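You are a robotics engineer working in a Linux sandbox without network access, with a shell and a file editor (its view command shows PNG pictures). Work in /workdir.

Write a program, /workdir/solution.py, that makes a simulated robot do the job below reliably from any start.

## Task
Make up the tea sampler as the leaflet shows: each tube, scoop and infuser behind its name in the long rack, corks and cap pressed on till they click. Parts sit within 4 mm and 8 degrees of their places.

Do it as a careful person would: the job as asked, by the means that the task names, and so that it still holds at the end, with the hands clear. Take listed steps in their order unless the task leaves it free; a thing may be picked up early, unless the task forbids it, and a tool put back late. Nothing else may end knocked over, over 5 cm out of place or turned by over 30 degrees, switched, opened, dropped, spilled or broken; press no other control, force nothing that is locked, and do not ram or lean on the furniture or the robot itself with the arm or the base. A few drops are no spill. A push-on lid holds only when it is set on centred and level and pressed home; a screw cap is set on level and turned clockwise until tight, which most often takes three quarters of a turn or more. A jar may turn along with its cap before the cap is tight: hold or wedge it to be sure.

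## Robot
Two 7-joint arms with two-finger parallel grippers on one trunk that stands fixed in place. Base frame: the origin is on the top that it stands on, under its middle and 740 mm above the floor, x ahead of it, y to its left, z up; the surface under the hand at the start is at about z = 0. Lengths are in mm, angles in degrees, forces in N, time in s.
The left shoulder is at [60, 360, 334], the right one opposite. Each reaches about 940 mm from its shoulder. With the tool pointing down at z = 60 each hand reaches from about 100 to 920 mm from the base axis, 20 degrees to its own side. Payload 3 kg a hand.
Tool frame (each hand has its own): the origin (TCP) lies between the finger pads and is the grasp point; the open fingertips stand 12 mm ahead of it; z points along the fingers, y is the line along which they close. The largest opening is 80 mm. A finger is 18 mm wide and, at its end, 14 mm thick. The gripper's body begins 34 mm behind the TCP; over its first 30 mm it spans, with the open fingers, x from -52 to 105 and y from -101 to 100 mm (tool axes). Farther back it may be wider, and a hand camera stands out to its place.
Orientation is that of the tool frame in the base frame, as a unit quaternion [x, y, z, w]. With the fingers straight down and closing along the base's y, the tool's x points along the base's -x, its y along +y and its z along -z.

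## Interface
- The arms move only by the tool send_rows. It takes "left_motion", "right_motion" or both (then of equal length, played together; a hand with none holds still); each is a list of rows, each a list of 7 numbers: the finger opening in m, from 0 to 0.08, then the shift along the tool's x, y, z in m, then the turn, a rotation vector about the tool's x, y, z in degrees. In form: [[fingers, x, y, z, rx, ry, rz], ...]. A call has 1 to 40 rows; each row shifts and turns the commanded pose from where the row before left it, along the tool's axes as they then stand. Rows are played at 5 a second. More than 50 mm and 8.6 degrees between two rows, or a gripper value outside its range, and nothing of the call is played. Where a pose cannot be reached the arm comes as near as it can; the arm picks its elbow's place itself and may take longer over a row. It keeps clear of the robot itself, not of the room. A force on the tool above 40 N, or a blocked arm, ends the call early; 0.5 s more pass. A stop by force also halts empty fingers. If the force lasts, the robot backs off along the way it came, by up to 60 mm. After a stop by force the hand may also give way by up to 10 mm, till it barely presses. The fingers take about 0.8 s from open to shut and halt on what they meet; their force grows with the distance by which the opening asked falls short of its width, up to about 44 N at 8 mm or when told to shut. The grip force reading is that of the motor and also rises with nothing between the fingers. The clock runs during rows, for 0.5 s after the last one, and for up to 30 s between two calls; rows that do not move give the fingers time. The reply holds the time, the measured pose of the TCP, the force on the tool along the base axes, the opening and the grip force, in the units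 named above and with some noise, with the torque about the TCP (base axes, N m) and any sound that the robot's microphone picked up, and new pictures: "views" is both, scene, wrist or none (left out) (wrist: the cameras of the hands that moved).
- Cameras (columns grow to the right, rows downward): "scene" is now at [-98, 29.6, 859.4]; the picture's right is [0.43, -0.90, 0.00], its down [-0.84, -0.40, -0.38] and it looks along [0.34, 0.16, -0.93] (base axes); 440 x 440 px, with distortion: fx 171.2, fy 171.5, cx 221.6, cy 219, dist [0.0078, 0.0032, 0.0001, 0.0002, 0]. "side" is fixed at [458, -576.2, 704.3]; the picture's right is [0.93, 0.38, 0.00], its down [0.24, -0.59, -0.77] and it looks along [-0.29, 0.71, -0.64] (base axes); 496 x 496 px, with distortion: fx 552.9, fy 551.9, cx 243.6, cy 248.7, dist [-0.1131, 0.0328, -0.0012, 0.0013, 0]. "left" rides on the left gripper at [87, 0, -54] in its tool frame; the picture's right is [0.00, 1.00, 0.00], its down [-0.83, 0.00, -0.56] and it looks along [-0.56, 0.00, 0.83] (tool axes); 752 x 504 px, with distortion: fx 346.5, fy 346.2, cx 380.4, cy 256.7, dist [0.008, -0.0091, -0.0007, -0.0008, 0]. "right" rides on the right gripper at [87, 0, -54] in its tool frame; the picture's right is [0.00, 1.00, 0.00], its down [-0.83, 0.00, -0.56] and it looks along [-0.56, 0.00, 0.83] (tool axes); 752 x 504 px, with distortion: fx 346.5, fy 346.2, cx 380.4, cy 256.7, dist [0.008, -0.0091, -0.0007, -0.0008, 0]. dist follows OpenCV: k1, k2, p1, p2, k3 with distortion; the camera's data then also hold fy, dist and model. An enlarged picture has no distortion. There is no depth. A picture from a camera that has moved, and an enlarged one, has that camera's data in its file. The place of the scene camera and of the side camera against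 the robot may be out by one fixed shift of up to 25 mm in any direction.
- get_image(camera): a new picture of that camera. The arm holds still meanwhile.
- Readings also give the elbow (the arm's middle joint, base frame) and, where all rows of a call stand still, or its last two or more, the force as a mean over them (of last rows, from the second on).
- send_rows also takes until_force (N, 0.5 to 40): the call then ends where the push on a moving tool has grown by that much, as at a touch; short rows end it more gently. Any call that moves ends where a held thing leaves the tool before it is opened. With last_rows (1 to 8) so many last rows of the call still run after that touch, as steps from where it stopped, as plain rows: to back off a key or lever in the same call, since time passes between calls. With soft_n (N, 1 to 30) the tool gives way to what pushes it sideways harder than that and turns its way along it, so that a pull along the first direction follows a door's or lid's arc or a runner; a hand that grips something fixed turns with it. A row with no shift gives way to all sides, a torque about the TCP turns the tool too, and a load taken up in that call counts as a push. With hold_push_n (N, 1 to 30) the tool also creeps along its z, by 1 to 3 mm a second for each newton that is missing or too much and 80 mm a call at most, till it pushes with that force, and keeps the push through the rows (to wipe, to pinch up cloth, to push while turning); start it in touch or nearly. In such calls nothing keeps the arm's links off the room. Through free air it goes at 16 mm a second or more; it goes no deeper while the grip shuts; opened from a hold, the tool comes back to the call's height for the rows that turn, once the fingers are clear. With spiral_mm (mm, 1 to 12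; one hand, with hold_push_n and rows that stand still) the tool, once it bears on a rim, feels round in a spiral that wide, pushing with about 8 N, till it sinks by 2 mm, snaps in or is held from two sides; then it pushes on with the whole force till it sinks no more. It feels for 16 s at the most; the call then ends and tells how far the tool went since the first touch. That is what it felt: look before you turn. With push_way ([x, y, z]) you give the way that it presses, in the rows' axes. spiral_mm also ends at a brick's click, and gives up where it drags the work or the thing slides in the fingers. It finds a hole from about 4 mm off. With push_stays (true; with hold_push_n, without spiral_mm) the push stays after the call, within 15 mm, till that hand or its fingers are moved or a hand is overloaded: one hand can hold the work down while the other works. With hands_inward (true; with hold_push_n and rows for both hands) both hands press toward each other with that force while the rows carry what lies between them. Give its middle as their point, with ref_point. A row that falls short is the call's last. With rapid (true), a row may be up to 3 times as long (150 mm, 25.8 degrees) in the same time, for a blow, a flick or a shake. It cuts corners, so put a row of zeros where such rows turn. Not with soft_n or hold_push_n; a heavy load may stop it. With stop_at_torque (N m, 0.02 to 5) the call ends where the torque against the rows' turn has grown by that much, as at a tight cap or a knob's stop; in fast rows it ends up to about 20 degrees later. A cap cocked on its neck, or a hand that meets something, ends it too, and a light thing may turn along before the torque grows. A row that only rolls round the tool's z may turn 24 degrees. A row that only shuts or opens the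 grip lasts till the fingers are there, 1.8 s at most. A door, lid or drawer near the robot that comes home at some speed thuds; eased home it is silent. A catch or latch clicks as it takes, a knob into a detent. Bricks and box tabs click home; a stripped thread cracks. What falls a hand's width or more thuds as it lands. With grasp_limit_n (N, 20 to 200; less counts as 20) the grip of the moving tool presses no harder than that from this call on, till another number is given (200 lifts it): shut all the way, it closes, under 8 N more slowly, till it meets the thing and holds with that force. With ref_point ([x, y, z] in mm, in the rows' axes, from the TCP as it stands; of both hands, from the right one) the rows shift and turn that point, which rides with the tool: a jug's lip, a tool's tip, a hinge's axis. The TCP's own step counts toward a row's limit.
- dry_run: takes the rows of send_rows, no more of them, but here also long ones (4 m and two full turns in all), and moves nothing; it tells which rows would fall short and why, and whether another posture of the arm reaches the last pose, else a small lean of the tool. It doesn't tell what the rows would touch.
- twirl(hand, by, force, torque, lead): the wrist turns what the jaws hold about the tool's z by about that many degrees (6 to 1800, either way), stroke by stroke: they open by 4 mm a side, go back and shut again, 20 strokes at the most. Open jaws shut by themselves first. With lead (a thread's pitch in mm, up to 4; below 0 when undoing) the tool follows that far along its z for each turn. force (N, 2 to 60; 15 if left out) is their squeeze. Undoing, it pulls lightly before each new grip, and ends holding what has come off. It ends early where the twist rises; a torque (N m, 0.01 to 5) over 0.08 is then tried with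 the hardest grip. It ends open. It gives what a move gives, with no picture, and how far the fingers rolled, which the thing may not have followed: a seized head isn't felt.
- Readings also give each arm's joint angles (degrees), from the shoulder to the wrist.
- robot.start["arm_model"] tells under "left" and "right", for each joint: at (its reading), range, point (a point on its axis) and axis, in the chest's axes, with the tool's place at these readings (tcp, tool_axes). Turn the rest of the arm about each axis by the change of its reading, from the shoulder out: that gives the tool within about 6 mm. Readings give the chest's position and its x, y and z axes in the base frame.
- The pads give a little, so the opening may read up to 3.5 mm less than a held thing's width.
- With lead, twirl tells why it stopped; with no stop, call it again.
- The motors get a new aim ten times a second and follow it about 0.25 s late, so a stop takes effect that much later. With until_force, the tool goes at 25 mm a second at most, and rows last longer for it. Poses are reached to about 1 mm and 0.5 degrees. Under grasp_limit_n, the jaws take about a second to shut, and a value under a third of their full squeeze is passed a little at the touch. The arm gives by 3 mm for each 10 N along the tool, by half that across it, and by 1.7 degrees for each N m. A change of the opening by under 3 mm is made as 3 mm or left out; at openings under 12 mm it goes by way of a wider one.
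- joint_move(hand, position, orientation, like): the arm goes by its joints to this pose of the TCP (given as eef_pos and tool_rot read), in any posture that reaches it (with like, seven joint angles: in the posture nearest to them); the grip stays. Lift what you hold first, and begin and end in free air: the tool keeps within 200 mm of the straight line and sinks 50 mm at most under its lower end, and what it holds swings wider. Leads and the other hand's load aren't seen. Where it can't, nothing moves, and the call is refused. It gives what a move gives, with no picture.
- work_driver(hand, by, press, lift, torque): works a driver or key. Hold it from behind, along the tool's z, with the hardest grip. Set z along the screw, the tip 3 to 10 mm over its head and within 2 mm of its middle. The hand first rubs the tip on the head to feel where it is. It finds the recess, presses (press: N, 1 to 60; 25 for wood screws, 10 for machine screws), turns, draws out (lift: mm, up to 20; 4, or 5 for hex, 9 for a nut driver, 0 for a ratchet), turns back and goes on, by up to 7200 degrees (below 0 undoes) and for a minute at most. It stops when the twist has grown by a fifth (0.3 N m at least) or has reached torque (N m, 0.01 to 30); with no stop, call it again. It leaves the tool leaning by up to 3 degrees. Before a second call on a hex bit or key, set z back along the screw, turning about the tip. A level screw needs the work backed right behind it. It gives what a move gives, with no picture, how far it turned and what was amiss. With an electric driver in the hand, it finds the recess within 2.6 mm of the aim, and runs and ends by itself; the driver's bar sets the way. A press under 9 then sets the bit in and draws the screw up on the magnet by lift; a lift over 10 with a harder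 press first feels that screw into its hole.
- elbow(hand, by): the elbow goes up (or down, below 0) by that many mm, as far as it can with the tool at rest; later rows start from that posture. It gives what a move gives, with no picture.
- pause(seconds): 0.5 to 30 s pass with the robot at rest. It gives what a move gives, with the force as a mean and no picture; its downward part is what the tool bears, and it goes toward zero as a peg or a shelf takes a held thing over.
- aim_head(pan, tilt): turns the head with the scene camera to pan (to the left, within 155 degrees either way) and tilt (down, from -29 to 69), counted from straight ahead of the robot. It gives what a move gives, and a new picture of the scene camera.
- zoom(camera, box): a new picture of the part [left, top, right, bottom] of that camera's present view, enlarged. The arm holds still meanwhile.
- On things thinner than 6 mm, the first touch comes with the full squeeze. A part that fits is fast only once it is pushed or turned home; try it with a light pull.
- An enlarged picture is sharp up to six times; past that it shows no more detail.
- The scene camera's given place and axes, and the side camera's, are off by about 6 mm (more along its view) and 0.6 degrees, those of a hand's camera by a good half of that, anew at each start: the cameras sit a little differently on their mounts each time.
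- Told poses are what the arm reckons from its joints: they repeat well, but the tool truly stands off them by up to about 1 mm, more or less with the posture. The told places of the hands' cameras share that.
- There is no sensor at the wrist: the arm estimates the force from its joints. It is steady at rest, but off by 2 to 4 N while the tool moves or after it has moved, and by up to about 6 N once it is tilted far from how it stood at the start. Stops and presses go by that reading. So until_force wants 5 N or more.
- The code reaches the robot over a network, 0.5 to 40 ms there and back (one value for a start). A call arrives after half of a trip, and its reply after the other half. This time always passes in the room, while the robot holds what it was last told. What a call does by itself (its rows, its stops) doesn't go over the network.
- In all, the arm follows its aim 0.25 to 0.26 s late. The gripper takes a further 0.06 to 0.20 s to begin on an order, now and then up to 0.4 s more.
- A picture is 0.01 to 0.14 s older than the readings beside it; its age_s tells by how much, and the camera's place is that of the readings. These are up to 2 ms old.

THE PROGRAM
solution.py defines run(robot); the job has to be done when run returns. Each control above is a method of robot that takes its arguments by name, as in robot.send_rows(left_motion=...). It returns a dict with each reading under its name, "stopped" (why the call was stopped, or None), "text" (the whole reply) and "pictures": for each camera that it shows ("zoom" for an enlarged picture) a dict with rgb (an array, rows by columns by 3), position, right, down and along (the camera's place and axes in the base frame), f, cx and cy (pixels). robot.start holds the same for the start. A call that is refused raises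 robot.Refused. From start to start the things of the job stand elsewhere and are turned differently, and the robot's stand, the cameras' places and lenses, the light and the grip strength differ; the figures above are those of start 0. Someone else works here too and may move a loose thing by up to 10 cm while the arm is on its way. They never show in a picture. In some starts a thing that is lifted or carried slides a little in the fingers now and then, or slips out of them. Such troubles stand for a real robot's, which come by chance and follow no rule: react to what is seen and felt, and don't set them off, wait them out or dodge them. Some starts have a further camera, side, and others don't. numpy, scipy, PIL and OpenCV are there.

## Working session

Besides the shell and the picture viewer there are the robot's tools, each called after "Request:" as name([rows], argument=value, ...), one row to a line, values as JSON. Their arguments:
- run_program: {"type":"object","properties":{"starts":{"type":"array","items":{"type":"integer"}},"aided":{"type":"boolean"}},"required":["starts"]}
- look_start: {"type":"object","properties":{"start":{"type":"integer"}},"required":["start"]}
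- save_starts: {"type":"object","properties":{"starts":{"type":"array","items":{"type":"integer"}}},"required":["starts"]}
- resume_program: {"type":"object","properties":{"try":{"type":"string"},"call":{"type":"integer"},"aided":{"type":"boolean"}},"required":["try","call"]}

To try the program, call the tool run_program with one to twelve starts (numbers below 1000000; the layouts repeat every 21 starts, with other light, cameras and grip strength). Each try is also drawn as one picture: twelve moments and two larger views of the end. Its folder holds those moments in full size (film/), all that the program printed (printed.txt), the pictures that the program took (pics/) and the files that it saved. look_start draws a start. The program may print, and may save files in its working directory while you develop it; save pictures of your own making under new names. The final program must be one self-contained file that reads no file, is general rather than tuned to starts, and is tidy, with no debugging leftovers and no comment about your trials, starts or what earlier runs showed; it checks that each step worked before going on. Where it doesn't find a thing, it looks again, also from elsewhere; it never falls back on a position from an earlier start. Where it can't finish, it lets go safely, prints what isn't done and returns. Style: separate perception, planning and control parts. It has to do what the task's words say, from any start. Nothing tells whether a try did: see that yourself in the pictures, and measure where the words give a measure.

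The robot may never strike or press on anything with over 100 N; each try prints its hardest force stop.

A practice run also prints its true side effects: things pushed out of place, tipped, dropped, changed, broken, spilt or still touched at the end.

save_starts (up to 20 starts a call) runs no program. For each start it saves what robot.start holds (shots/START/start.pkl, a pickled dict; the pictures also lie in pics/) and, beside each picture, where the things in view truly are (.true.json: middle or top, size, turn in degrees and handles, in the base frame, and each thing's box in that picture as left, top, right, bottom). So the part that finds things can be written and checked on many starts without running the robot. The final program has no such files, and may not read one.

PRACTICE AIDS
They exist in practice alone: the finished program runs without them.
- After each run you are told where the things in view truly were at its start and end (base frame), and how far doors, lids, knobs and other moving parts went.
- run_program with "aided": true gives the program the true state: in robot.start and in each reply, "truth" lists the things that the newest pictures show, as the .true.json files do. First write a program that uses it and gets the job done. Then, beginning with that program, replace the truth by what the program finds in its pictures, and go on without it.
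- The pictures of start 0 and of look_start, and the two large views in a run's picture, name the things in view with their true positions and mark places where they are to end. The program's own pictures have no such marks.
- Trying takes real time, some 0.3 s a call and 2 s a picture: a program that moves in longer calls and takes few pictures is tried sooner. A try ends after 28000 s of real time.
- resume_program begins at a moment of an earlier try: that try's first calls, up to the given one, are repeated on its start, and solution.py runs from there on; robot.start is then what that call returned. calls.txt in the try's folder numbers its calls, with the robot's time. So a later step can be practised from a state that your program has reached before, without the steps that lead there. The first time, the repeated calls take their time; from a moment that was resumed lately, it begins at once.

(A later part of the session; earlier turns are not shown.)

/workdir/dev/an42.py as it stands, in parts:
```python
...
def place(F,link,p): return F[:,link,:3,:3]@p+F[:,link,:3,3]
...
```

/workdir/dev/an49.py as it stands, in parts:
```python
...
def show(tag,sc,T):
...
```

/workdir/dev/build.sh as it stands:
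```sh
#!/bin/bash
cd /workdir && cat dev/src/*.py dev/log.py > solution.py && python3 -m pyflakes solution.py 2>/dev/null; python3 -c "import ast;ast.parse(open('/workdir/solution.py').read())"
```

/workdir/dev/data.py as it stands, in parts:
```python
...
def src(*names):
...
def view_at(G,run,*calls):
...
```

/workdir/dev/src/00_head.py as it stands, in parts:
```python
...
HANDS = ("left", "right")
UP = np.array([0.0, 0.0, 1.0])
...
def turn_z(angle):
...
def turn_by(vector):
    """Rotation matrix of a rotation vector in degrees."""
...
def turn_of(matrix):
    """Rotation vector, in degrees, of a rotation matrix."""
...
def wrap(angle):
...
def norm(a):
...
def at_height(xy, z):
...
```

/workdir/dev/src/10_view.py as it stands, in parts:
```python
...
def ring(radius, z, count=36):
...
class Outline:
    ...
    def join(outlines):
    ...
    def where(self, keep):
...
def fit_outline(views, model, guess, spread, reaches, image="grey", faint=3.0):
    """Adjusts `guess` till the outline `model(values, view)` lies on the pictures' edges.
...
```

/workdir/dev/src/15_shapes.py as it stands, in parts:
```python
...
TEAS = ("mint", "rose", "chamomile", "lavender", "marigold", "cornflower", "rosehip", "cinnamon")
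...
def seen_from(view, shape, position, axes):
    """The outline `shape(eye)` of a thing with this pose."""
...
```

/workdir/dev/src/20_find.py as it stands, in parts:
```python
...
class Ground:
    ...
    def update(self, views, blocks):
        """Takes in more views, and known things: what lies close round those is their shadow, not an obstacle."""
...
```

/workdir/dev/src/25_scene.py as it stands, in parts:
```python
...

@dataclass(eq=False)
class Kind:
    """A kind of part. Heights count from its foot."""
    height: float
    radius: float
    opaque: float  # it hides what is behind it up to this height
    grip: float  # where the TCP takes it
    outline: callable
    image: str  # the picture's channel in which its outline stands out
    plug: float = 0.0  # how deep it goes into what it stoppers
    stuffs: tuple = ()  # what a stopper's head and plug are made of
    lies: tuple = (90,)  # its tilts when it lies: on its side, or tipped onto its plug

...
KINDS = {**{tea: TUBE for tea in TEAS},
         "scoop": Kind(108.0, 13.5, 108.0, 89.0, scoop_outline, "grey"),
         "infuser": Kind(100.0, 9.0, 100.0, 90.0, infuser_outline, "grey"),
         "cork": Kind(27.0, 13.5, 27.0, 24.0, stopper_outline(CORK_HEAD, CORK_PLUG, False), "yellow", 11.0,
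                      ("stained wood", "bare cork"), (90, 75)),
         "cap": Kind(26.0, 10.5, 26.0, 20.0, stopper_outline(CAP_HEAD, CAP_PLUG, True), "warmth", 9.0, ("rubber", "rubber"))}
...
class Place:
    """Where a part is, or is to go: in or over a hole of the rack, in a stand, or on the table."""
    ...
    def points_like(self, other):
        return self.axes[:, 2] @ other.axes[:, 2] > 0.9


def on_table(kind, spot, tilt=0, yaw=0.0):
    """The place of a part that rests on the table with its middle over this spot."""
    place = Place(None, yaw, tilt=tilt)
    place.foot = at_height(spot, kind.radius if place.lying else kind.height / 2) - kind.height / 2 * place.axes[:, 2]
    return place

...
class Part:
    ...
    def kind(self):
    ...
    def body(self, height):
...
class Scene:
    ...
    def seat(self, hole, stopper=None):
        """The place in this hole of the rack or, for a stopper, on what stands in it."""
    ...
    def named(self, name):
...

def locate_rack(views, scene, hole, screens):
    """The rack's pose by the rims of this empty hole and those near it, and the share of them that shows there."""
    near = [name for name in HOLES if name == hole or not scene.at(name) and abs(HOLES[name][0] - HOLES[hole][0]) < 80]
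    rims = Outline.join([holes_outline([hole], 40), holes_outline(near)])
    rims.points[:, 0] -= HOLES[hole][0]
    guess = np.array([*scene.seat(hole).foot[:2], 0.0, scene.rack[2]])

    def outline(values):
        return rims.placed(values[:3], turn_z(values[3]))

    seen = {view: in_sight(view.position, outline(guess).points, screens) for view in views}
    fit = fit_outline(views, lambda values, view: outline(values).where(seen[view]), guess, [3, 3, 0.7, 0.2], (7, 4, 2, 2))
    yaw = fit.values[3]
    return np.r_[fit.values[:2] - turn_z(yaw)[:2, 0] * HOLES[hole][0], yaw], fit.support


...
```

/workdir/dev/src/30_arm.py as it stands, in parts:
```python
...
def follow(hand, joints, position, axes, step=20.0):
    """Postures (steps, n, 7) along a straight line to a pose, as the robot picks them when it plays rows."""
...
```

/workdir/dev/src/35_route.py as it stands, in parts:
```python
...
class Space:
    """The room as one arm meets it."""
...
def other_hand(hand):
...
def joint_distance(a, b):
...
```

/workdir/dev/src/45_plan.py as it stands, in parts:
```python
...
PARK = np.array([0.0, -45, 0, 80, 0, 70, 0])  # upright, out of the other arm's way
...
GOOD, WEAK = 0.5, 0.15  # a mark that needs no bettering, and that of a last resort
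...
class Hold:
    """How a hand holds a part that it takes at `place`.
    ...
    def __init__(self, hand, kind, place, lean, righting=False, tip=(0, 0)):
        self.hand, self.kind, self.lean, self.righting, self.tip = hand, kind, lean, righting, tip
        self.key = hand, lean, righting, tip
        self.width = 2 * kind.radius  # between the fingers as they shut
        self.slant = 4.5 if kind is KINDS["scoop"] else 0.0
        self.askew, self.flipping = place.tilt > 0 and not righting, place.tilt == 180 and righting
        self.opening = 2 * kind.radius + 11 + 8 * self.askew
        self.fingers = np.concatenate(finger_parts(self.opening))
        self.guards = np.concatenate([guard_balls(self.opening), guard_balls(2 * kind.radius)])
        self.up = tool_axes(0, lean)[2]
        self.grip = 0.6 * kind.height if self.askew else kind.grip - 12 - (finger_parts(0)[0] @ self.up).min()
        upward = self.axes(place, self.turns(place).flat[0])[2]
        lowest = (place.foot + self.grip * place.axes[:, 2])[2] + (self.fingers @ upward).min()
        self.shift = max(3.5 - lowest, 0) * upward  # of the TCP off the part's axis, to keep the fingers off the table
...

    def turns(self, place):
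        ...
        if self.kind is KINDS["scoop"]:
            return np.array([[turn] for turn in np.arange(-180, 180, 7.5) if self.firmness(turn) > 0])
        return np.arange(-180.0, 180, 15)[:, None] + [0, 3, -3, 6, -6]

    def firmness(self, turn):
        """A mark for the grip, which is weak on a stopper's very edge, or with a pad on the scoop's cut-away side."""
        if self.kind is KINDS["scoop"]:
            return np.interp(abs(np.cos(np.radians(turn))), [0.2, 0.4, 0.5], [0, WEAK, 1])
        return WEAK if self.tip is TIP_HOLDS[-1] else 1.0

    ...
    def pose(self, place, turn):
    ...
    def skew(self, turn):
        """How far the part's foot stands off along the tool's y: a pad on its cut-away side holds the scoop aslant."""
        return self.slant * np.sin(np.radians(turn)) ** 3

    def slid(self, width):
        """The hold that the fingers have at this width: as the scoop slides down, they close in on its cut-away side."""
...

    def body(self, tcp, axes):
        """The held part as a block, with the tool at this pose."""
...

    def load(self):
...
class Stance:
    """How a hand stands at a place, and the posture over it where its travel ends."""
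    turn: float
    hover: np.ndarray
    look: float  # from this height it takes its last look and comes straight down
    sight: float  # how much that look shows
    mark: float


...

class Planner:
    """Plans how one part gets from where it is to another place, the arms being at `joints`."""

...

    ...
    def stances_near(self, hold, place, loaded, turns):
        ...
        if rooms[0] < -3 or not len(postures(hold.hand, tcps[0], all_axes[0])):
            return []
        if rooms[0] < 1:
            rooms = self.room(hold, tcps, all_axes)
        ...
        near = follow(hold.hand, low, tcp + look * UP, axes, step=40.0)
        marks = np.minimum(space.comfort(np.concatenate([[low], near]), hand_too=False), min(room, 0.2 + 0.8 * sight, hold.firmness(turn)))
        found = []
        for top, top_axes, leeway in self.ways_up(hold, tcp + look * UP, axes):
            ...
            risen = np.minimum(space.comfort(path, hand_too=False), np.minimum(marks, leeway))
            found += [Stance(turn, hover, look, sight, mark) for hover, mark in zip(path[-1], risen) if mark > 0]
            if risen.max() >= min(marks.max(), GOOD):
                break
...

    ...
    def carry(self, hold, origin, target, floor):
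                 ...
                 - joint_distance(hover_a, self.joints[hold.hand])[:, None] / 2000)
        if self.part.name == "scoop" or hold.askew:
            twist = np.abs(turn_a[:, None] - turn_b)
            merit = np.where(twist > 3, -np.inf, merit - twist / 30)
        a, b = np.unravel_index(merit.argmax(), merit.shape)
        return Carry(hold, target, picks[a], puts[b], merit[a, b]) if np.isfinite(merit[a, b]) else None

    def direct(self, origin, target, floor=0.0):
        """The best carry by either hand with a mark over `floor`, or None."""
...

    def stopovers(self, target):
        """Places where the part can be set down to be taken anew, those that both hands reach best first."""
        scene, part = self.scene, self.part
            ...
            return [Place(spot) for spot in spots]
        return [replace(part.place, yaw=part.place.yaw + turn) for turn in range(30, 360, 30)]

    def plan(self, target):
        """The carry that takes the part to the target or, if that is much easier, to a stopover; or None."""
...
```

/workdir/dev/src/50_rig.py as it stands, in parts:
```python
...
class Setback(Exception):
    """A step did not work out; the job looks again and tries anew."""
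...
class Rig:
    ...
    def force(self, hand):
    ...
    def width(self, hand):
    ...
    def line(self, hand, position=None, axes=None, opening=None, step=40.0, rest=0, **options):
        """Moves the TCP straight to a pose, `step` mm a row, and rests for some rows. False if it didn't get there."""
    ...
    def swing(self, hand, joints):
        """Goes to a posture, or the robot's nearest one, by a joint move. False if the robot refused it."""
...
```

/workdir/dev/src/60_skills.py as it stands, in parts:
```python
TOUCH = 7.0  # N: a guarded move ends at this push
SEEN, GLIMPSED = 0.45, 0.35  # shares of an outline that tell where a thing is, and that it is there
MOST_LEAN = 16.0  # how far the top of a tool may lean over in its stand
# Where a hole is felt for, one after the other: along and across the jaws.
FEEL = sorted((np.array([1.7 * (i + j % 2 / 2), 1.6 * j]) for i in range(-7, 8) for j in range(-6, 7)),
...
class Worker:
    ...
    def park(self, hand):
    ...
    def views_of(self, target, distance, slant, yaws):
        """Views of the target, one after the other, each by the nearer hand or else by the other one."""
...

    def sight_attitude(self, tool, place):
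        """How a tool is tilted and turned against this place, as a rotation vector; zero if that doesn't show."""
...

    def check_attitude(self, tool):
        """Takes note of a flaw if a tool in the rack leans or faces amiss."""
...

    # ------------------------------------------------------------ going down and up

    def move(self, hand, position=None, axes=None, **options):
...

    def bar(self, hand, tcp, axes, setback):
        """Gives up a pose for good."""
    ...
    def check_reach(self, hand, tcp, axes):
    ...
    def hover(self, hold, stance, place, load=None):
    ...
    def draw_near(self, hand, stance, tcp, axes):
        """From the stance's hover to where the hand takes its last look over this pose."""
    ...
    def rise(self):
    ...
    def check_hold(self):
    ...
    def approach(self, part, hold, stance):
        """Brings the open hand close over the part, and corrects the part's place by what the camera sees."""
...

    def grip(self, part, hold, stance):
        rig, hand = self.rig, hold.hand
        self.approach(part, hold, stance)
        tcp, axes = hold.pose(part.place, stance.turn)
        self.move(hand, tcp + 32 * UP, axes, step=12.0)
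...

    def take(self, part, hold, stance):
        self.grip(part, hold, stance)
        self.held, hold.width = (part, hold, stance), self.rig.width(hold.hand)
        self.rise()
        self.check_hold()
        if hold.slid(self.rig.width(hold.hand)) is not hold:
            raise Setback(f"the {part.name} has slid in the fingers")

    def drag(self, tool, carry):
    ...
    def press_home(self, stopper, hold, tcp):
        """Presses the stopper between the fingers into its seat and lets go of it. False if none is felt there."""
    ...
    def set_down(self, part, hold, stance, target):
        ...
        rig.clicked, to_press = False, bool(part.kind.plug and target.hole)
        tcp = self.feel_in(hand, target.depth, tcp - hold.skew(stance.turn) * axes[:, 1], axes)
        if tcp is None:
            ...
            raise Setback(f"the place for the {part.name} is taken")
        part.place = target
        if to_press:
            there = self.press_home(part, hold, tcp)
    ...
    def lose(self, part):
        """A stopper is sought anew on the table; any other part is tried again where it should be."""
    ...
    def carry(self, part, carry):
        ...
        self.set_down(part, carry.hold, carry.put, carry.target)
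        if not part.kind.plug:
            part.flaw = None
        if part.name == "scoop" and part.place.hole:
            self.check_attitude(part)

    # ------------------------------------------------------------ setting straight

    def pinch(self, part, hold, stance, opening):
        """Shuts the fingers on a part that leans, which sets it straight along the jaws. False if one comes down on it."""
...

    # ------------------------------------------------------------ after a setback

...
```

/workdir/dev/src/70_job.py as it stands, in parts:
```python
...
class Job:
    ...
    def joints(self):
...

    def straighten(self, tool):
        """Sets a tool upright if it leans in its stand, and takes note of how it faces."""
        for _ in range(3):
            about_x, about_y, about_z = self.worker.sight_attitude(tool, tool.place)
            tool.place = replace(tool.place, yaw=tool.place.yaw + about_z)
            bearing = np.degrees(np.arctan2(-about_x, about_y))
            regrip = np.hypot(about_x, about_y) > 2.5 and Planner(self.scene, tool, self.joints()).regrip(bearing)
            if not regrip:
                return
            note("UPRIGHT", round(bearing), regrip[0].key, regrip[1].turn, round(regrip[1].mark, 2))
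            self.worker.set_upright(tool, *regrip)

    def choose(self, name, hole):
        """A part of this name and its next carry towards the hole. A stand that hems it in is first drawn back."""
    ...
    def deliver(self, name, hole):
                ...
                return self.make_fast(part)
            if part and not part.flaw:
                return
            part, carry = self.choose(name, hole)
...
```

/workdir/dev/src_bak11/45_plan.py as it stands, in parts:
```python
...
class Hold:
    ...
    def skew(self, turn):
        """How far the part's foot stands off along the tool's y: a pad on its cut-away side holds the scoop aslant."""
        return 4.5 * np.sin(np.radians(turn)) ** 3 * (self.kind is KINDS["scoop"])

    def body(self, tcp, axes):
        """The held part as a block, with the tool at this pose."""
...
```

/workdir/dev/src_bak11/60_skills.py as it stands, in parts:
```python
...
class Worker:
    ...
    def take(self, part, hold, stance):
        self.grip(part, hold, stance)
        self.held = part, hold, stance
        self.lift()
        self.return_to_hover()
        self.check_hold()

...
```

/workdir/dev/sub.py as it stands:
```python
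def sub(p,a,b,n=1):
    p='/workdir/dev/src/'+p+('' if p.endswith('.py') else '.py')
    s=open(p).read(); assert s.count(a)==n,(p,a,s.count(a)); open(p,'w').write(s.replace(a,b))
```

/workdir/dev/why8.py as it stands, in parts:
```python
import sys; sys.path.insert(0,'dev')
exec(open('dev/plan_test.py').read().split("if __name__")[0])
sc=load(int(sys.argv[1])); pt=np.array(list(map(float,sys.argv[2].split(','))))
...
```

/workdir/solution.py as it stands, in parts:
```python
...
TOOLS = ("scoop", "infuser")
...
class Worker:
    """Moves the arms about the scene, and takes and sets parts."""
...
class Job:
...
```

```bash
cd /workdir; cat > dev/an67.py <<'E'
import sys,re,time; sys.path.insert(0,'dev')
from data import *
G={}; exec(src(),G); G['note']=lambda *a:None; globals().update(G); np.set_printoptions(precision=1,suppress=True)
def swung(place, turn):
    """Foot and axes of a tool in its hole, leaning by the first two angles of `turn` and spun by the third."""
    axes = turn_by([turn[0], turn[1], 0]) @ turn_z(turn[2]) @ place.axes
    return place.foot + 0.6 * place.depth * (UP - axes[:, 2]), axes
def attitude(views, kind, place):
    def outline(turn, view):
        return seen_from(view, kind.outline, *swung(place, turn))
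    leans = [np.zeros(3)] + ([] if place.hole else [*ring(7.0, 0, 6), *ring(14.0, 0, 14)])
    fits=[fit_outline(views, outline, lean + spin * UP, [3, 3, 15], (12, 8, 5, 3, 2, 2), kind.image) for lean in leans for spin in (0, -25, 25, -50, 50)]
    return max(fits,key=lambda fit: fit.support-abs(fit.values[2])/1000)
cases=pickle.load(open('dev/att.pkl','rb'))[int(sys.argv[1])::2]
for run,calls,name,T,t0 in cases:
    if T['tilt']>30: continue
    rack=T['centre'][2]>62
    pl=Place(at_height(T['centre'],12),T['yaw']-90,'scoop',30) if rack else Place(at_height(t0[0]['centre'],6),t0[0]['yaw']-90,depth=19)
    t=time.time(); f=attitude(view_at(G,run,*calls),KINDS[name],pl); foot,ax=swung(pl,f.values); mid=foot+54*ax[:,2]
    print(run[5:],calls[1],f.values,round(f.support,2),'err',(mid-T['centre'])[:2],'tilt',round(np.hypot(*f.values[:2])),T['tilt'],'dyaw',round(wrap(pl.yaw+f.values[2]-T['yaw']+90)),round(time.time()-t,1),flush=True)
E
export OMP_NUM_THREADS=1; python dev/an67.py 0 > /tmp/a0 2>&1 & python dev/an67.py 1 > /tmp/a1 2>&1; wait; sort /tmp/a0 /tmp/a1 | cut -c1-110
```

```text
026_start101 727 [-0.1  0.8 -0.1] 0.81 err [0.5 0.1] tilt 1 0 dyaw 0 0.2
026_start111 812 [ 0.3 -0.6 -5.4] 0.94 err [-0.4 -0.2] tilt 1 0 dyaw -5 0.3
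026_start138 725 [-0.1  0.2 -2.7] 0.93 err [0.1 0.1] tilt 0 0 dyaw -3 0.3
026_start86 739 [-0.2 -0.   0.4] 0.94 err [-0.   0.1] tilt 0 0 dyaw 0 0.2
026_start88 767 [-0.3 -0.   0.6] 0.93 err [-0.   0.2] tilt 0 0 dyaw 1 0.3
026_start91 718 [ 0.   0.1 -1.6] 0.69 err [ 0.1 -0. ] tilt 0 0 dyaw -2 0.3
026_start93 685 [-1.9 -1.8 -5.2] 0.73 err [-1.1  1.2] tilt 3 4 dyaw -5 0.3
026_start98 744 [-0.9  0.   0.1] 1.0 err [0.  0.5] tilt 1 0 dyaw 0 0.3
030_start1 110 [ 1.1 -0.6 -1.2] 0.91 err [-1.4  1.2] tilt 1 0 dyaw 0 1.8
030_start1 80 [  2.9 -11.2   5.8] 0.95 err [ 0.8 -0.1] tilt 12 11 dyaw 5 1.9
030_start1 97 [-8.1 -9.3 -2.8] 1.0 err [-0.9 -0. ] tilt 12 11 dyaw -1 1.9
030_start10 114 [ -6.8 -10.9  -3.3] 0.95 err [-0.  0.] tilt 13 12 dyaw 0 1.8
030_start10 140 [-1.7 -0.4 -4. ] 0.91 err [-1.3  0.3] tilt 2 2 dyaw 0 1.8
030_start10 85 [  3.6 -10.5  -4.1] 0.99 err [0.3 0.4] tilt 11 11 dyaw -4 1.8
030_start100 101 [11.7  3.6  6.1] 0.93 err [-0.3  0.4] tilt 12 12 dyaw 2 2.0
030_start100 114 [-1.  -0.1  5.2] 1.0 err [-0.1 -1.2] tilt 1 0 dyaw 0 2.0
030_start100 478 [-1.6 -2.3  7.2] 0.9 err [ 7.3 -0.8] tilt 3 8 dyaw 7 2.0
030_start100 83 [  7.8 -12.2   1.9] 0.99 err [0.1 0.3] tilt 14 14 dyaw 1 2.0
030_start154 122 [  8.1 -12.4  -1.3] 0.81 err [-0.1  0.1] tilt 15 15 dyaw -1 1.8
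030_start154 146 [  9.8 -13.   -1.6] 0.64 err [0.5 2.8] tilt 16 15 dyaw -2 1.8
030_start154 185 [  9.8 -13.1  -0.9] 0.66 err [0.4 2.8] tilt 16 15 dyaw -1 1.8
030_start154 227 [  9.8 -13.1  -0.8] 0.66 err [0.4 2.8] tilt 16 15 dyaw 0 1.8
030_start154 266 [  9.6 -13.1  -0.2] 0.62 err [0.4 3. ] tilt 16 15 dyaw 1 1.9
030_start154 82 [  7.9 -12.3  -1.3] 0.83 err [-0.1  0.2] tilt 15 15 dyaw -1 1.8
030_start162 110 [0.2 0.6 0.5] 0.88 err [-0.5 -0.2] tilt 1 0 dyaw 1 1.9
030_start162 516 [-1.7 -0.1 -0.9] 0.52 err [8.  1.2] tilt 2 11 dyaw 5 1.9
030_start162 79 [ 3.3 -8.1  0.2] 0.96 err [0.  0.5] tilt 9 8 dyaw 0 1.9
030_start162 97 [5.1 2.4 0.3] 0.84 err [-0.2  0.2] tilt 6 5 dyaw 0 1.9
030_start5 121 [-0.4  0.8  0.5] 1.0 err [-0.4 -0.7] tilt 1 0 dyaw 1 1.8
030_start5 173 [ 11.8   2.9 -43.1] 1.0 err [ 0.1 -0.7] tilt 12 13 dyaw 2 1.8
030_start5 187 [  0.3   4.5 -43.1] 1.0 err [-0.6  0.8] tilt 5 3 dyaw 1 1.8
030_start5 208 [  1.1   0.9 -42.4] 1.0 err [-0.3  1.1] tilt 1 0 dyaw 2 2.0
030_start5 252 [-0.1  0.2 -2.7] 0.78 err [0.1 0.1] tilt 0 0 dyaw -3 0.2
030_start5 289 [-0.4 -0.1  0. ] 0.88 err [-0.1 -0.7] tilt 0 0 dyaw -1 1.7
030_start5 89 [  4.1 -11.5  -0.2] 0.99 err [ 0.5 -0. ] tilt 12 12 dyaw 0 1.8
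030_start8 122 [-10.   -9.6  -6.8] 0.91 err [-0.   0.4] tilt 14 14 dyaw -4 1.8
030_start8 137 [-10.   -9.5   0.3] 1.0 err [-0.   0.3] tilt 14 14 dyaw 3 1.8
030_start8 164 [-10.  -10.7  -2.3] 0.89 err [0.1 0.3] tilt 15 15 dyaw 1 1.9
030_start8 207 [-10.1 -10.7  -0.2] 0.86 err [0.1 0.4] tilt 15 15 dyaw 3 1.9
030_start8 215 [-10.4 -10.8  -4.4] 0.8 err [0.1 0.6] tilt 15 15 dyaw -1 1.9
030_start8 253 [-10.1 -10.8  -0.3] 0.86 err [0.1 0.4] tilt 15 15 dyaw 3 1.8
030_start8 282 [-10.8 -10.6   4.8] 0.97 err [-0.8 -1.1] tilt 15 15 dyaw 2 2.0
030_start8 293 [-10.8 -10.5   1.9] 0.88 err [-0.7 -1.1] tilt 15 15 dyaw -1 1.8
030_start8 324 [-11.5 -11.2  11.9] 1.0 err [-0.2 -0.6] tilt 16 16 dyaw 2 1.7
030_start8 363 [-11.6 -11.2  12. ] 1.0 err [-0.2 -0.5] tilt 16 16 dyaw 2 1.9
030_start8 82 [  2.2 -10.4   0. ] 0.91 err [0.3 1.3] tilt 11 11 dyaw -1 2.0
030_start8 94 [  2.1 -10.4  -1.2] 0.79 err [0.3 1.5] tilt 11 11 dyaw -2 1.9
030_start84 131 [  9.9 -11.4   2.5] 1.0 err [ 0.6 -0.3] tilt 15 15 dyaw 2 1.9
030_start84 153 [  9.8 -11.5   1.6] 0.74 err [ 0.6 -0.2] tilt 15 15 dyaw 1 1.9
030_start84 213 [ 10.2 -11.9  -2.6] 0.9 err [ 0.2 -0.5] tilt 16 15 dyaw 1 1.8
030_start84 260 [-0.2  0.3  1.3] 0.95 err [0.2 0.1] tilt 0 0 dyaw 1 0.2
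030_start84 302 [-0.2  0.1  0.1] 0.99 err [0.  0.1] tilt 0 0 dyaw 0 0.2
030_start84 344 [-1.1  0.2  0. ] 1.0 err [ 0.1 -1.2] tilt 1 0 dyaw 0 1.9
030_start84 97 [ 10.1 -11.4   2.4] 1.0 err [ 0.6 -0.4] tilt 15 15 dyaw 1 1.8
```

```bash
cd /workdir; cat > /tmp/e1.py <<'E'
import sys; sys.path.insert(0,'dev')
from sub import sub
# perception
sub('25_scene','''        return self.axes[:, 2] @ other.axes[:, 2] > 0.9

''','''        return self.axes[:, 2] @ other.axes[:, 2] > 0.9

    def swung(self, swing, position, axes):
        """A pose that goes along with a part as it swings in its hole: it leans about x and y, and spins about z."""
        turn, pivot = turn_by([swing[0], swing[1], 0]) @ turn_z(swing[2]), self.foot + 0.6 * self.depth * UP
        return pivot + turn @ (position - pivot), turn @ axes

''')
s=open('dev/src/25_scene.py').read(); a=s.index('def attitude('); b=s.index('def locate_rack(')
s=s[:a]+'''def attitude(views, kind, place):
    """How a tool has swung in its hole, against this place. In the wide hole of a stand it can lean far over."""
    def outline(swing, view):
        return seen_from(view, kind.outline, *place.swung(swing, place.foot, place.axes))

    leans = [np.zeros(3)] + ([] if place.hole else [*ring(7.0, 0, 6), *ring(14.0, 0, 14)])
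    fits = [fit_outline(views, outline, lean + spin * UP, [3, 3, 15], (12, 8, 5, 3, 2, 2), kind.image)
            for lean in leans for spin in (0, -25, 25, -50, 50)]
    return max(fits, key=lambda fit: fit.support - abs(fit.values[2]) / 1000)


'''+s[b:]; open('dev/src/25_scene.py','w').write(s)
# planning
sub('45_plan','''        self.width = 2 * kind.radius  # between the fingers as they shut
        self.slant = 4.5 if kind is KINDS["scoop"] else 0.0
''','')
sub('45_plan','''            return np.array([[turn] for turn in np.arange(-180, 180, 7.5) if self.firmness(turn) > 0])
''','''            return np.arange(-180, 180, 7.5)[:, None]
''')
sub('45_plan','''            return np.interp(abs(np.cos(np.radians(turn))), [0.2, 0.4, 0.5], [0, WEAK, 1])
''','''            return np.interp(90 - abs(90 - abs(turn)), [15, 30, 60, 75], [1, GOOD, WEAK, 0])
''')
s=open('dev/src/45_plan.py').read(); a=s.index('        return self.slant * np.sin('); b=s.index('    def body(self, tcp, axes)')
s=s[:a]+'''        return 4.5 * np.sin(np.radians(turn)) ** 3 * (self.kind is KINDS["scoop"])

'''+s[b:]; open('dev/src/45_plan.py','w').write(s)
sub('45_plan','''    """How a hand stands at a place, and the posture over it where its travel ends."""
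    turn: float
    hover: np.ndarray
''','''    """How a hand stands at a place: its turn, its posture there, and the one over it where its travel ends."""
    turn: float
    posture: np.ndarray
    hover: np.ndarray
''')
sub('45_plan','''        marks = np.minimum(space.comfort(np.concatenate([[low], near]), hand_too=False), min(room, 0.2 + 0.8 * sight, hold.firmness(turn)))
''','''        ceiling = min(room, 0.2 + 0.8 * sight, 1.0 if loaded else hold.firmness(turn))
        marks = np.minimum(space.comfort(np.concatenate([[low], near]), hand_too=False), ceiling)
''')
sub('45_plan','''            found += [Stance(turn, hover, look, sight, mark) for hover, mark in zip(path[-1], risen) if mark > 0]
''','''            found += [Stance(turn, *ends, look, sight, mark) for *ends, mark in zip(low, path[-1], risen) if mark > 0]
''')
sub('45_plan','''        if self.part.name == "scoop" or hold.askew:
            twist = np.abs(turn_a[:, None] - turn_b)
            merit = np.where(twist > 3, -np.inf, merit - twist / 30)
''','''        twist = np.abs(wrap(turn_a[:, None] - turn_b))
        if hold.askew:
            merit = np.where(twist > 3, -np.inf, merit - twist / 30)
        if self.part.name == "scoop":  # it is turned to face aright once it stands in the rack
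            merit -= twist / 300
''')
sub('45_plan','''    def stopovers(self, target):
''','''    def steerings(self, hold, place, swing):
        """The ways to bring the part to this place with this hold, from where it stands swung against it."""
        space = Space(hold.hand, PARK, self.solids)
        for turn, group in itertools.groupby(self.stances(hold, place, True), key=lambda stance: stance.turn):
            stances = list(group)
            poses = [place.swung(share * swing, *hold.pose(place, turn)) for share in (0.25, 0.5, 0.75, 1.0)]
            room = self.room(hold, *map(np.array, zip(*poses))).min()
            path = follow(hold.hand, [stance.posture for stance in stances], *poses[-1])
            for stance, comfort in zip(stances, space.comfort(path, hand_too=False)):
                yield Steering(hold, stance, place, swing, min(stance.mark, comfort, room))

    def steering(self, swing):
        """The best way to undo this swing of the part in its hole or, if that is much easier, half of its spin."""
        best, floor = None, 0.0
        for share in (1.0, 0.5, 0.25) if abs(swing[2]) > 20 else (1.0,):
            place = replace(self.part.place, yaw=self.part.place.yaw - share * swing[2])
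            for holds in self.holds(place, False, False):
                if floor >= GOOD:
                    return best
                options = [option for hold in holds for option in self.steerings(hold, place, swing * [1, 1, share])]
                better = max((option for option in options if option.mark > floor), default=None, key=lambda option:
                             min(option.mark, 0.7) + 0.1 * option.hold.firmness(option.stance.turn)
                             - joint_distance(option.stance.hover, self.joints[option.hold.hand]) / 2000)
                best, floor = (better, better.mark + 0.05) if better else (best, floor)
            floor += 0.2 * bool(best)
        return best

    def stopovers(self, target):
''')
sub('45_plan','''        return [replace(part.place, yaw=part.place.yaw + turn) for turn in range(30, 360, 30)]
''','''        return []
''')
sub('45_plan','''class Planner:
''','''@dataclass
class Steering:
    """One hand's way to bring a tool, without lifting it, to `place` in the hole where it stands swung by `swing`."""
    hold: Hold
    stance: Stance
    place: Place
    swing: np.ndarray
    mark: float


class Planner:
''')
# skills
sub('60_skills','''MOST_LEAN = 16.0  # how far the top of a tool may lean over in its stand
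''','')
s=open('dev/src/60_skills.py').read(); a=s.index('    def sight_attitude('); b=s.index('    # ------------------------------------------------------------ going down and up')
s=s[:a]+'''    def sight_lean(self, tool):
        """How a tool leans in its hole, about x and y; zero if that doesn't show. Takes note if it has clearly spun."""
        place = tool.place
        views = list(self.views_of(place.foot + 100 * UP, 200, 35, (place.yaw + 155, place.yaw + 205)))
        fit = views and attitude(views, tool.kind, place)
        note("attitude", fit and (fit.values.round(1), round(fit.support, 2)))
        if not fit or fit.support < SEEN:
            return np.zeros(2)
        if abs(fit.values[2]) > 6:
            tool.place = replace(place, yaw=place.yaw + fit.values[2])
        return fit.values[:2]

'''+s[b:]; open('dev/src/60_skills.py','w').write(s)
sub('60_skills','''        self.held, hold.width = (part, hold, stance), self.rig.width(hold.hand)
        self.rise()
        self.check_hold()
        if hold.slid(self.rig.width(hold.hand)) is not hold:
            raise Setback(f"the {part.name} has slid in the fingers")
''','''        self.held = part, hold, stance
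        self.rise()
        self.check_hold()
''')
sub('60_skills','''        rig, hand = self.rig, hold.hand
        hold = hold.slid(rig.width(hand))
        target = self.bring''','''        rig, hand, taken = self.rig, hold.hand, self.held[2]
        target = self.bring''')
sub('60_skills','hold.skew(stance.turn)','hold.skew(taken.turn)')
sub('60_skills','''        part.place = target
''','''        part.place = replace(target, yaw=target.yaw + stance.turn - taken.turn) if part.name == "scoop" else target
''')
sub('60_skills','''        if not part.kind.plug:
            part.flaw = None
        if part.name == "scoop" and part.place.hole:
            self.check_attitude(part)
''','''        if not part.kind.plug:
            part.flaw = None
''')
s=open('dev/src/60_skills.py').read(); a=s.index('    def pinch('); b=s.index('    # ------------------------------------------------------------ after a setback')
s=s[:a]+'''    def reach_over(self, hold, stance, place, opening):
        """Brings the open hand close over a place. Gives its pose down there."""
        self.park(other_hand(hold.hand))
        self.hover(hold, stance, place)
        self.move(hold.hand, opening=opening)
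        self.draw_near(hold.hand, stance, *hold.pose(place, stance.turn))
        return hold.pose(place, stance.turn)

    def reseat(self, stopper, hold, stance):
        """Shuts the fingers on a stopper where it sits, which sets it straight along the jaws, and presses it home."""
        rig, hand = self.rig, hold.hand
        tcp, _ = self.reach_over(hold, stance, stopper.place, hold.opening)
        rig.line(hand, tcp + 3 * UP, step=4.0, until_force=TOUCH)
        rig.clicked, there = False, True
        if rig.pose(hand)[0][2] < tcp[2] + 9:
            rig.line(hand, opening=0.0, rest=1)
            note("regrip", rig.width(hand), (rig.pose(hand)[0] - tcp).round(1), rig.force(hand))
            there = self.press_home(stopper, hold, tcp)
        self.rise()
        if not there:
            self.lose(stopper)

    def steer(self, tool, steering):
        """Takes a tool as it stands in its hole, and swings it to its place there."""
        rig, hold, hand, place = self.rig, steering.hold, steering.hold.hand, steering.place
        tcp, axes = self.reach_over(hold, steering.stance, place, hold.opening + 10 * (not place.hole))
        over, start = (place.swung(steering.swing, tcp + height * UP, axes) for height in (36, 0))
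        self.check_reach(hand, *start)
        self.move(hand, *over, step=12.0)
        self.shut_on(tool, hold, *start)
        rig.line(hand, tcp, axes, step=4.0, rest=1)
        note("steered", rig.fault, rig.width(hand), (rig.pose(hand)[0] - tcp).round(1), rig.force(hand))
        tool.place = replace(place, yaw=place.yaw + turn_of(rig.aim[hand][1] @ axes.T)[2])
        self.move(hand, opening=hold.opening, rest=3)
        self.rise()

'''+s[b:]; open('dev/src/60_skills.py','w').write(s)
s=open('dev/src/60_skills.py').read(); a=s.index('    def grip('); b=s.index('    def take(')
s=s[:a]+'''    def shut_on(self, part, hold, tcp, axes):
        """Comes down the last bit to this pose, and shuts the fingers on the part."""
        rig, hand = self.rig, hold.hand
        if not rig.line(hand, tcp, step=5.0, until_force=TOUCH) and norm(rig.pose(hand)[0] - tcp) > 2.5:
            self.bar(hand, tcp, axes, Setback(f"something is in the way to the {part.name}"))
        shut = rig.line(hand, opening=0.0, rest=1)
        note("grip", rig.width(hand), (rig.pose(hand)[0] - tcp).round(1), rig.force(hand), rig.reading[f"{hand}_finger_force"])
        if not shut or not hold.fits(rig.width(hand)):
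            self.move(hand, opening=hold.opening, rest=3)
            raise Setback(f"the fingers missed the {part.name}")

    def grip(self, part, hold, stance):
        self.approach(part, hold, stance)
        tcp, axes = hold.pose(part.place, stance.turn)
        self.move(hold.hand, tcp + 32 * UP, axes, step=12.0)
        self.check_reach(hold.hand, tcp, axes)
        self.shut_on(part, hold, tcp, axes)

'''+s[b:]; open('dev/src/60_skills.py','w').write(s)
# job
s=open('dev/src/70_job.py').read(); a=s.index('    def straighten('); b=s.index('    def choose(')
s=s[:a]+'''    def straighten(self, tool):
        """Sets a tool upright in its hole and, in the rack, turns it till it faces like the names."""
        for _ in range(7):
            lean, hole = self.worker.sight_lean(tool), tool.place.hole
            spin = wrap(tool.place.yaw - self.scene.seat(hole).yaw) if hole else 0.0
            tool.flaw = "sits askew" if abs(spin) > 2 or norm(lean) > (4.0 if hole else 2.5) else None
            steering = tool.flaw and Planner(self.scene, tool, self.joints()).steering(np.array([*lean, spin]))
            if not steering:
                return
            note("STEER", steering.swing.round(1), steering.hold.key, steering.stance.turn, round(steering.mark, 2))
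            self.worker.steer(tool, steering)

'''+s[b:]; open('dev/src/70_job.py','w').write(s)
sub('70_job','''            if part and not part.flaw:
''','''            if part and name == "scoop":
                return self.straighten(part)
            if part and not part.flaw:
''')
E
python /tmp/e1.py && sh dev/build.sh && cat > dev/an68.py <<'E'
import sys,time; sys.path.insert(0,'dev')
exec(open('dev/plan_test.py').read().split("def sim")[0])
def note(*a): pass
for n in map(int,sys.argv[1:]):
    sc=load(n); J={h:PARK for h in HANDS}; t0=time.time()
    for t in TEAS: sc.named(t)[0].place=sc.seat(t)
    for c,t in zip(sc.named('cork'),TEAS): c.place=sc.seat(t,'cork')
    p=sc.named('scoop')[0]; c=Planner(sc,p,J).plan(sc.seat('scoop'))
    if not c: print(n%21,'NONE'); continue
    out=[n%21,c.hold.key[:2],c.pick.turn,c.put.turn,'m%.2f'%c.mark,'s%.1f/%.1f'%(c.pick.sight,c.put.sight),round(time.time()-t0)]
    p.place=replace(c.target,yaw=c.target.yaw+c.put.turn-c.pick.turn)
    for k in range(5):
        spin=wrap(p.place.yaw-sc.seat('scoop').yaw)
        if abs(spin)<2: break
        s=Planner(sc,p,J).steering(np.array([0,0,spin]))
        if not s: out.append('NO STEER'); break
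        out+=['|',round(s.swing[2]),s.hold.key[:2],s.stance.turn,'m%.2f'%s.mark,round(time.time()-t0)]; p.place=s.place
    print(*out,flush=True)
E
export OMP_NUM_THREADS=1; timeout 560 python dev/an68.py 21 22 23 24 25 26 27 28 29 30 31 > /tmp/a0 2>&1 & timeout 560 python dev/an68.py 32 33 34 35 36 37 38 39 40 41 > /tmp/a1 2>&1; wait; cat /tmp/a0 /tmp/a1 | cut -c1-170
```

```text
0 ('left', -55) -127.5 -120.0 m0.20 s1.0/0.0 78 NO STEER
1 ('right', 0) -22.5 -52.5 m0.75 s1.0/1.0 5 | -30 ('right', 0) -52.5 m0.89 8
2 ('left', 25) 22.5 60.0 m0.56 s1.0/1.0 34 | 38 ('right', 0) -127.5 m0.62 38
3 ('left', -20) -157.5 -127.5 m0.52 s1.0/0.7 32 | 30 ('left', 30) 60.0 m0.47 39
4 ('left', -25) -135.0 -127.5 m0.27 s1.0/0.5 80 | 8 ('left', 35) 60.0 m0.47 108
5 ('right', -15) 30.0 -60.0 m0.50 s1.0/0.8 18 | -90 ('right', -5) -45.0 m0.37 66
6 ('right', 0) -157.5 -127.5 m0.75 s1.0/1.0 6 | 30 ('right', 0) -127.5 m0.89 10
7 ('right', 0) -22.5 -52.5 m0.75 s1.0/1.0 10 | -30 ('right', 0) -52.5 m0.89 14
8 ('left', -15) -157.5 -127.5 m0.74 s1.0/0.8 20 | 30 ('left', 0) -127.5 m0.89 24
9 ('left', -25) -127.5 -127.5 m0.23 s1.0/0.5 99
10 ('right', 0) -157.5 -127.5 m0.75 s1.0/1.0 8 | 30 ('right', 0) -127.5 m0.89 11
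11 ('left', -20) -157.5 -127.5 m0.52 s1.0/0.7 28 | 30 ('left', 35) 60.0 m0.56 50
12 ('left', -45) -127.5 -120.0 m0.20 s1.0/0.0 93 | 8 ('right', 0) -127.5 m0.86 97
13 ('left', -60) -127.5 -120.0 m0.20 s1.0/0.0 85 | 7 ('right', 0) -60.0 m0.76 89
14 ('right', 0) -157.5 -127.5 m0.75 s1.0/1.0 7 | 30 ('right', 0) -127.5 m0.89 10
15 ('left', 25) 22.5 60.0 m0.60 s1.0/1.0 34 | 38 ('right', 0) -127.5 m0.51 38
16 ('left', -25) -127.5 -127.5 m0.18 s1.0/0.5 96
17 ('right', 15) -180.0 120.0 m0.82 s1.0/1.0 13 | -60 ('right', 0) -52.5 m0.89 18
18 ('left', 15) 22.5 52.5 m0.68 s1.0/1.0 9 | 30 ('right', 0) -127.5 m0.71 13
19 ('left', 0) -157.5 -127.5 m0.64 s1.0/1.0 7 | 30 ('left', 0) -127.5 m0.89 11
20 ('right', 15) -180.0 120.0 m0.86 s1.0/1.0 9 | -60 ('right', 0) -52.5 m0.89 13
```

```bash
cd /workdir; cat > dev/an69.py <<'E'
import sys,time; sys.path.insert(0,'dev')
exec(open('dev/plan_test.py').read().split("def sim")[0])
def note(*a): pass
Hold.firmness=lambda s,t:1.0
for n in map(int,sys.argv[1:]):
    sc=load(n); J={h:PARK for h in HANDS}; t0=time.time()
    for t in TEAS: sc.named(t)[0].place=sc.seat(t)
    for c,t in zip(sc.named('cork'),TEAS): c.place=sc.seat(t,'cork')
    p=sc.named('scoop')[0]; P=Planner(sc,p,J); seat=sc.seat('scoop'); print('L',n%21,p.place.foot,round(p.place.yaw),seat.foot,round(seat.yaw))
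    def rng(S):
        d={}
        for s in S: d[s.turn]=max(d.get(s.turn,0),s.mark)
        T=sorted(t for t in d if d[t]>.1); out=[]
        for t in T:
            if out and t-out[-1][1]<8: out[-1][1]=t; out[-1][2]=max(out[-1][2],d[t])
            else: out.append([t,t,d[t]])
        return ' '.join('%d..%d(%.1f)'%tuple(o) for o in out)
    for h in HANDS:
      for lean in (0,15,-15,25,-25,35,-35,45,-45,55,-55):
        hold=Hold(h,p.kind,p.place,lean); b=rng(P.stances(hold,seat,True))
        if b: print('  ',h[0],lean,'put',b,'| pick',rng(P.stances(hold,p.place,False)))
E
export OMP_NUM_THREADS=1; timeout 560 python dev/an69.py 21 25 30 > /tmp/a0 2>&1 & timeout 560 python dev/an69.py 33 34 37 > /tmp/a1 2>&1; wait; cat /tmp/a0 /tmp/a1 | cut -c1-130
```

```text
L 0 [246.93 518.55   6.  ] 176 [210.93 343.77  12.  ] -183
   l 55 put 60..60(0.4) | pick -45..142(0.2)
   l -55 put -120..-120(0.2) | pick -180..-37(1.0) 127..172(1.0)
L 4 [333.92 592.46   6.  ] 204 [264.25 403.99  12.  ] -176
   l 25 put 52..60(0.3) | pick -180..165(1.0)
   l -25 put -127..-120(0.3) | pick -180..-37(1.0) -15..15(0.5) 30..172(1.0)
   l 35 put 60..82(0.6) | pick -180..-112(0.2) -97..142(0.2) 157..172(0.2)
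   l -35 put -120..-97(0.2) | pick -180..-45(1.0) -30..172(1.0)
   l 45 put 60..90(0.6) | pick -180..-112(0.2) -97..172(0.2)
   l -45 put -120..-90(0.2) | pick -180..172(1.0)
   l 55 put 60..82(0.6) | pick -142..-105(0.2) -90..-7(0.2) 22..37(0.2) 97..172(0.2)
   l -55 put -120..-75(0.2) | pick -180..-7(1.0) 30..172(1.0)
L 9 [219.53 575.61   6.  ] 181 [263.04 394.4   12.  ] -178
   l 25 put 52..52(0.2) | pick -150..-142(0.4) -112..-105(0.4) -37..142(1.0)
   l -25 put -127..-127(0.2) | pick -180..-37(1.0) 30..37(0.4) 67..75(0.4) 142..172(0.6)
   l 35 put 60..82(0.5) | pick -82..-82(0.2) -37..150(0.2)
   l -35 put -120..-97(0.2) | pick -180..-30(1.0) 7..7(0.1) 97..97(0.2) 142..172(0.9)
   l 45 put 60..90(0.6) | pick -75..-75(0.1) -45..157(0.2)
   l -45 put -120..-90(0.2) | pick -180..-22(1.0) 0..0(0.1) 105..105(0.1) 135..172(1.0)
   l 55 put 60..105(0.6) | pick -172..-172(0.2) -82..-75(0.2) -45..157(0.2)
   l -55 put -120..-75(0.2) | pick -180..-22(1.0) 0..7(0.2) 97..105(0.3) 135..172(1.0)
L 12 [386.03 444.62   6.  ] 154 [261.92 266.48  12.  ] -179
   l 45 put 60..60(0.2) | pick -180..-150(0.2) -120..-90(0.2) -67..157(0.2) 172..172(0.2)
   l -45 put -120..-120(0.2) | pick -180..-22(1.0) -7..30(0.8) 52..90(0.8) 112..172(1.0)
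   l 55 put 60..67(0.4) | pick -180..-172(0.2) -105..-82(0.2) -67..157(0.2) 172..172(0.2)
   l -55 put -120..-112(0.2) | pick -180..7(1.0) 75..172(1.0)
   r 0 put -127..-52(1.0) 52..127(1.0) | pick 
   r 15 put 52..127(1.0) | pick 
   r -15 put -127..-52(0.9) | pick 
   r 25 put 52..90(1.0) | pick -112..-60(0.7)
   r -25 put -127..-90(0.6) | pick 67..120(0.7)
   r 35 put 60..82(0.3) | pick -127..-37(0.2)
   r -35 put -120..-97(0.2) | pick 52..142(1.0)
L 13 [355.41 479.08   6.  ] 196 [249.79 281.09  12.  ] -171
   l 55 put 60..60(0.3) | pick -135..-120(0.2) -97..120(0.2) 135..150(0.2)
   l -55 put -120..-120(0.2) | pick -180..-60(1.0) -45..-30(0.9) 45..60(0.7) 75..172(1.0)
   r 0 put -97..-52(1.0) 82..120(0.7) | pick 
   r 15 put 90..97(0.3) | pick 
   r -15 put -90..-82(0.2) | pick 
   r 25 put 52..52(0.2) | pick 
   r -25 put -127..-127(0.2) | pick 
L 16 [258.04 520.36   6.  ] 166 [260.27 382.44  12.  ] -180
   l 25 put 52..52(0.2) | pick -142..-142(0.3) -112..-112(0.3) -30..135(0.8)
   l -25 put -127..-127(0.2) | pick -180..-45(1.0) 37..37(0.3) 67..67(0.3) 150..172(0.5)
   l 35 put 60..75(0.5) | pick -30..142(0.2)
   l -35 put -120..-105(0.2) | pick -180..-37(1.0) 150..172(0.8)
   l 45 put 60..90(0.6) | pick -37..150(0.2)
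   l -45 put -120..-90(0.2) | pick -180..-30(1.0) 135..172(1.0)
   l 55 put 82..97(0.6) | pick -22..-22(0.2) 22..45(0.2) 75..157(0.2)
   l -55 put -120..-82(0.2) | pick -180..-22(1.0) 135..172(1.0)
   r 0 put -105..-105(0.1) 75..75(0.1) | pick 
```

```bash
cd /workdir; cat > /tmp/e2.py <<'E'
import sys; sys.path.insert(0,'dev')
from sub import sub
sub('45_plan','''        if hold.askew:
            merit = np.where(twist > 3, -np.inf, merit - twist / 30)
        if self.part.name == "scoop":  # it is turned to face aright once it stands in the rack
            merit -= twist / 300
''','''        if hold.askew or self.keep_facing:
            merit = np.where(twist > 3, -np.inf, merit - twist / 30)
        if self.part.name == "scoop":
            merit += 0.4 * hold.firmness(turn_a)[:, None] - twist / 300
''')
sub('45_plan','''        self.known = {}
''','''        self.known = {}
        self.keep_facing = False  # whether the part has to arrive facing like its target
''')
sub('45_plan','''[15, 30, 60, 75], [1, GOOD, WEAK, 0])''','''[22.5, 30, 60, 75], [1, GOOD, WEAK, 0])''')
sub('45_plan','''    def steering(self, swing):
        """The best way to undo this swing of the part in its hole or, if that is much easier, half of its spin."""
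        best, floor = None, 0.0
        for share in (1.0, 0.5, 0.25) if abs(swing[2]) > 20 else (1.0,):
            place = replace(self.part.place, yaw=self.part.place.yaw - share * swing[2])
''','''    def steering(self, origin, swing):
        """The best way to undo this swing of the part in its hole or, if that is much easier, a share of its spin."""
        best, floor = None, 0.0
        for share in [share for share in (1.0, 0.5, 0.25) if share == 1 or share * abs(swing[2]) > 12]:
            place = replace(origin, yaw=origin.yaw - share * swing[2])
''')
sub('45_plan','''        best = self.direct(self.part.place, target)
        to_beat''','''        best = self.direct(self.part.place, target)
        if best and self.part.name == "scoop":  # it is carried in a firm grip only if it can be turned in the rack
            spin = wrap(best.put.turn - best.pick.turn)
            self.keep_facing = not self.steering(replace(target, yaw=target.yaw + spin), spin * UP)
            return self.keep_facing and self.direct(self.part.place, target) or best
        to_beat''')
sub('70_job','.steering(np.array([*lean, spin]))','.steering(tool.place, np.array([*lean, spin]))')
E
python /tmp/e2.py && sh dev/build.sh && sed -i 's/\.steering(np.array(\[0,0,spin\]))/.steering(p.place,np.array([0,0,spin]))/' dev/an68.py
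export OMP_NUM_THREADS=1; timeout 570 python dev/an68.py 21 25 26 30 > /tmp/a0 2>&1 & timeout 570 python dev/an68.py 33 34 37 38 22 > /tmp/a1 2>&1; wait; cat /tmp/a0 /tmp/a1 | cut -c1-170
```

```text
0 ('left', 60) 60.0 60.0 m0.15 s0.0/0.3 95
4 ('left', -25) -157.5 -127.5 m0.27 s1.0/0.5 114 | 30 ('left', 50) 60.0 m0.43 151
5 ('right', -15) 22.5 -60.0 m0.48 s1.0/0.8 159 | -82 ('right', -5) -45.0 m0.37 205
12 ('left', -45) -157.5 -120.0 m0.20 s1.0/0.0 102 | 38 ('right', 0) -127.5 m0.86 107
13 ('left', -60) -157.5 -120.0 m0.20 s1.0/0.0 87 | 37 ('right', 0) 82.5 m0.51 91
16 ('left', -40) -157.5 -120.0 m0.20 s1.0/0.0 149 | 19 ('left', 50) 45.0 m0.57 205 | 19 ('left', 45) 60.0 m0.47 230
17 ('right', 15) -180.0 120.0 m0.82 s1.0/1.0 17 | -60 ('right', 0) -52.5 m0.89 22
1 ('right', 0) -157.5 -127.5 m0.89 s1.0/1.0 8 | 30 ('right', 0) -127.5 m0.89 11
```

```bash
cd /workdir; cat > /tmp/e3.py <<'E'
import sys; sys.path.insert(0,'dev')
from sub import sub
sub('45_plan','''            merit += 0.4 * hold.firmness(turn_a)[:, None] - twist / 300
''','''            merit += np.array([[0.4 * hold.firmness(pick.turn) + 0.1 * pick.sight] for pick in picks]) - twist / 300
''')
E
python /tmp/e3.py
cat > dev/drop4.py <<'E'


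# tubes, one cork, tools; each tool is made to lean once, and the scoop is dropped once just after lifting
STEPS = STEPS[:9] + STEPS[-3:-1]
Job.make_room = lambda self: None
_grip, _st = Worker.grip, {}
def _grip2(self, part, hold, stance):
    _grip(self, part, hold, stance); g, h = self.rig, hold.hand
    if part.name not in TOOLS or part.place.hole: return
    n = _st[part.name] = _st.get(part.name, 0) + 1
    rng = _st.setdefault('rng', np.random.default_rng(int(abs(g.robot.start['pictures']['left']['cx']) * 1000)))
    tcp, axes = g.aim[h]
    if n == 1:
        a = rng.uniform(0, 360); R = turn_by(turn_z(a) @ [0, 8.0, 0]); piv = part.place.foot + 10 * UP
        g.line(h, piv + R @ (tcp - piv), R @ axes, step=4); g.line(h, opening=hold.opening + 12, rest=3); note('LEANED', part.name, round(a)); raise Setback('test lean')
    if n == 2:
        s = rng.uniform(15, 32); g.line(h, tcp + s * UP); g.line(h, opening=hold.opening, rest=3); note('DROPPED', round(s)); raise Setback('test drop')
    if n == 3 and part.name == 'scoop':
        s = rng.uniform(8, 22); w = g.width(h)
        g.line(h, opening=hold.opening, rest=3); g.line(h, tcp + s * UP); g.line(h, opening=0.0, rest=2); note('SLID', round(s), w, g.width(h))
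Worker.grip = _grip2
E
sh dev/build.sh; cat dev/drop4.py >> solution.py; python -c "import ast;ast.parse(open('solution.py').read())"
```

```text
(no output)
```

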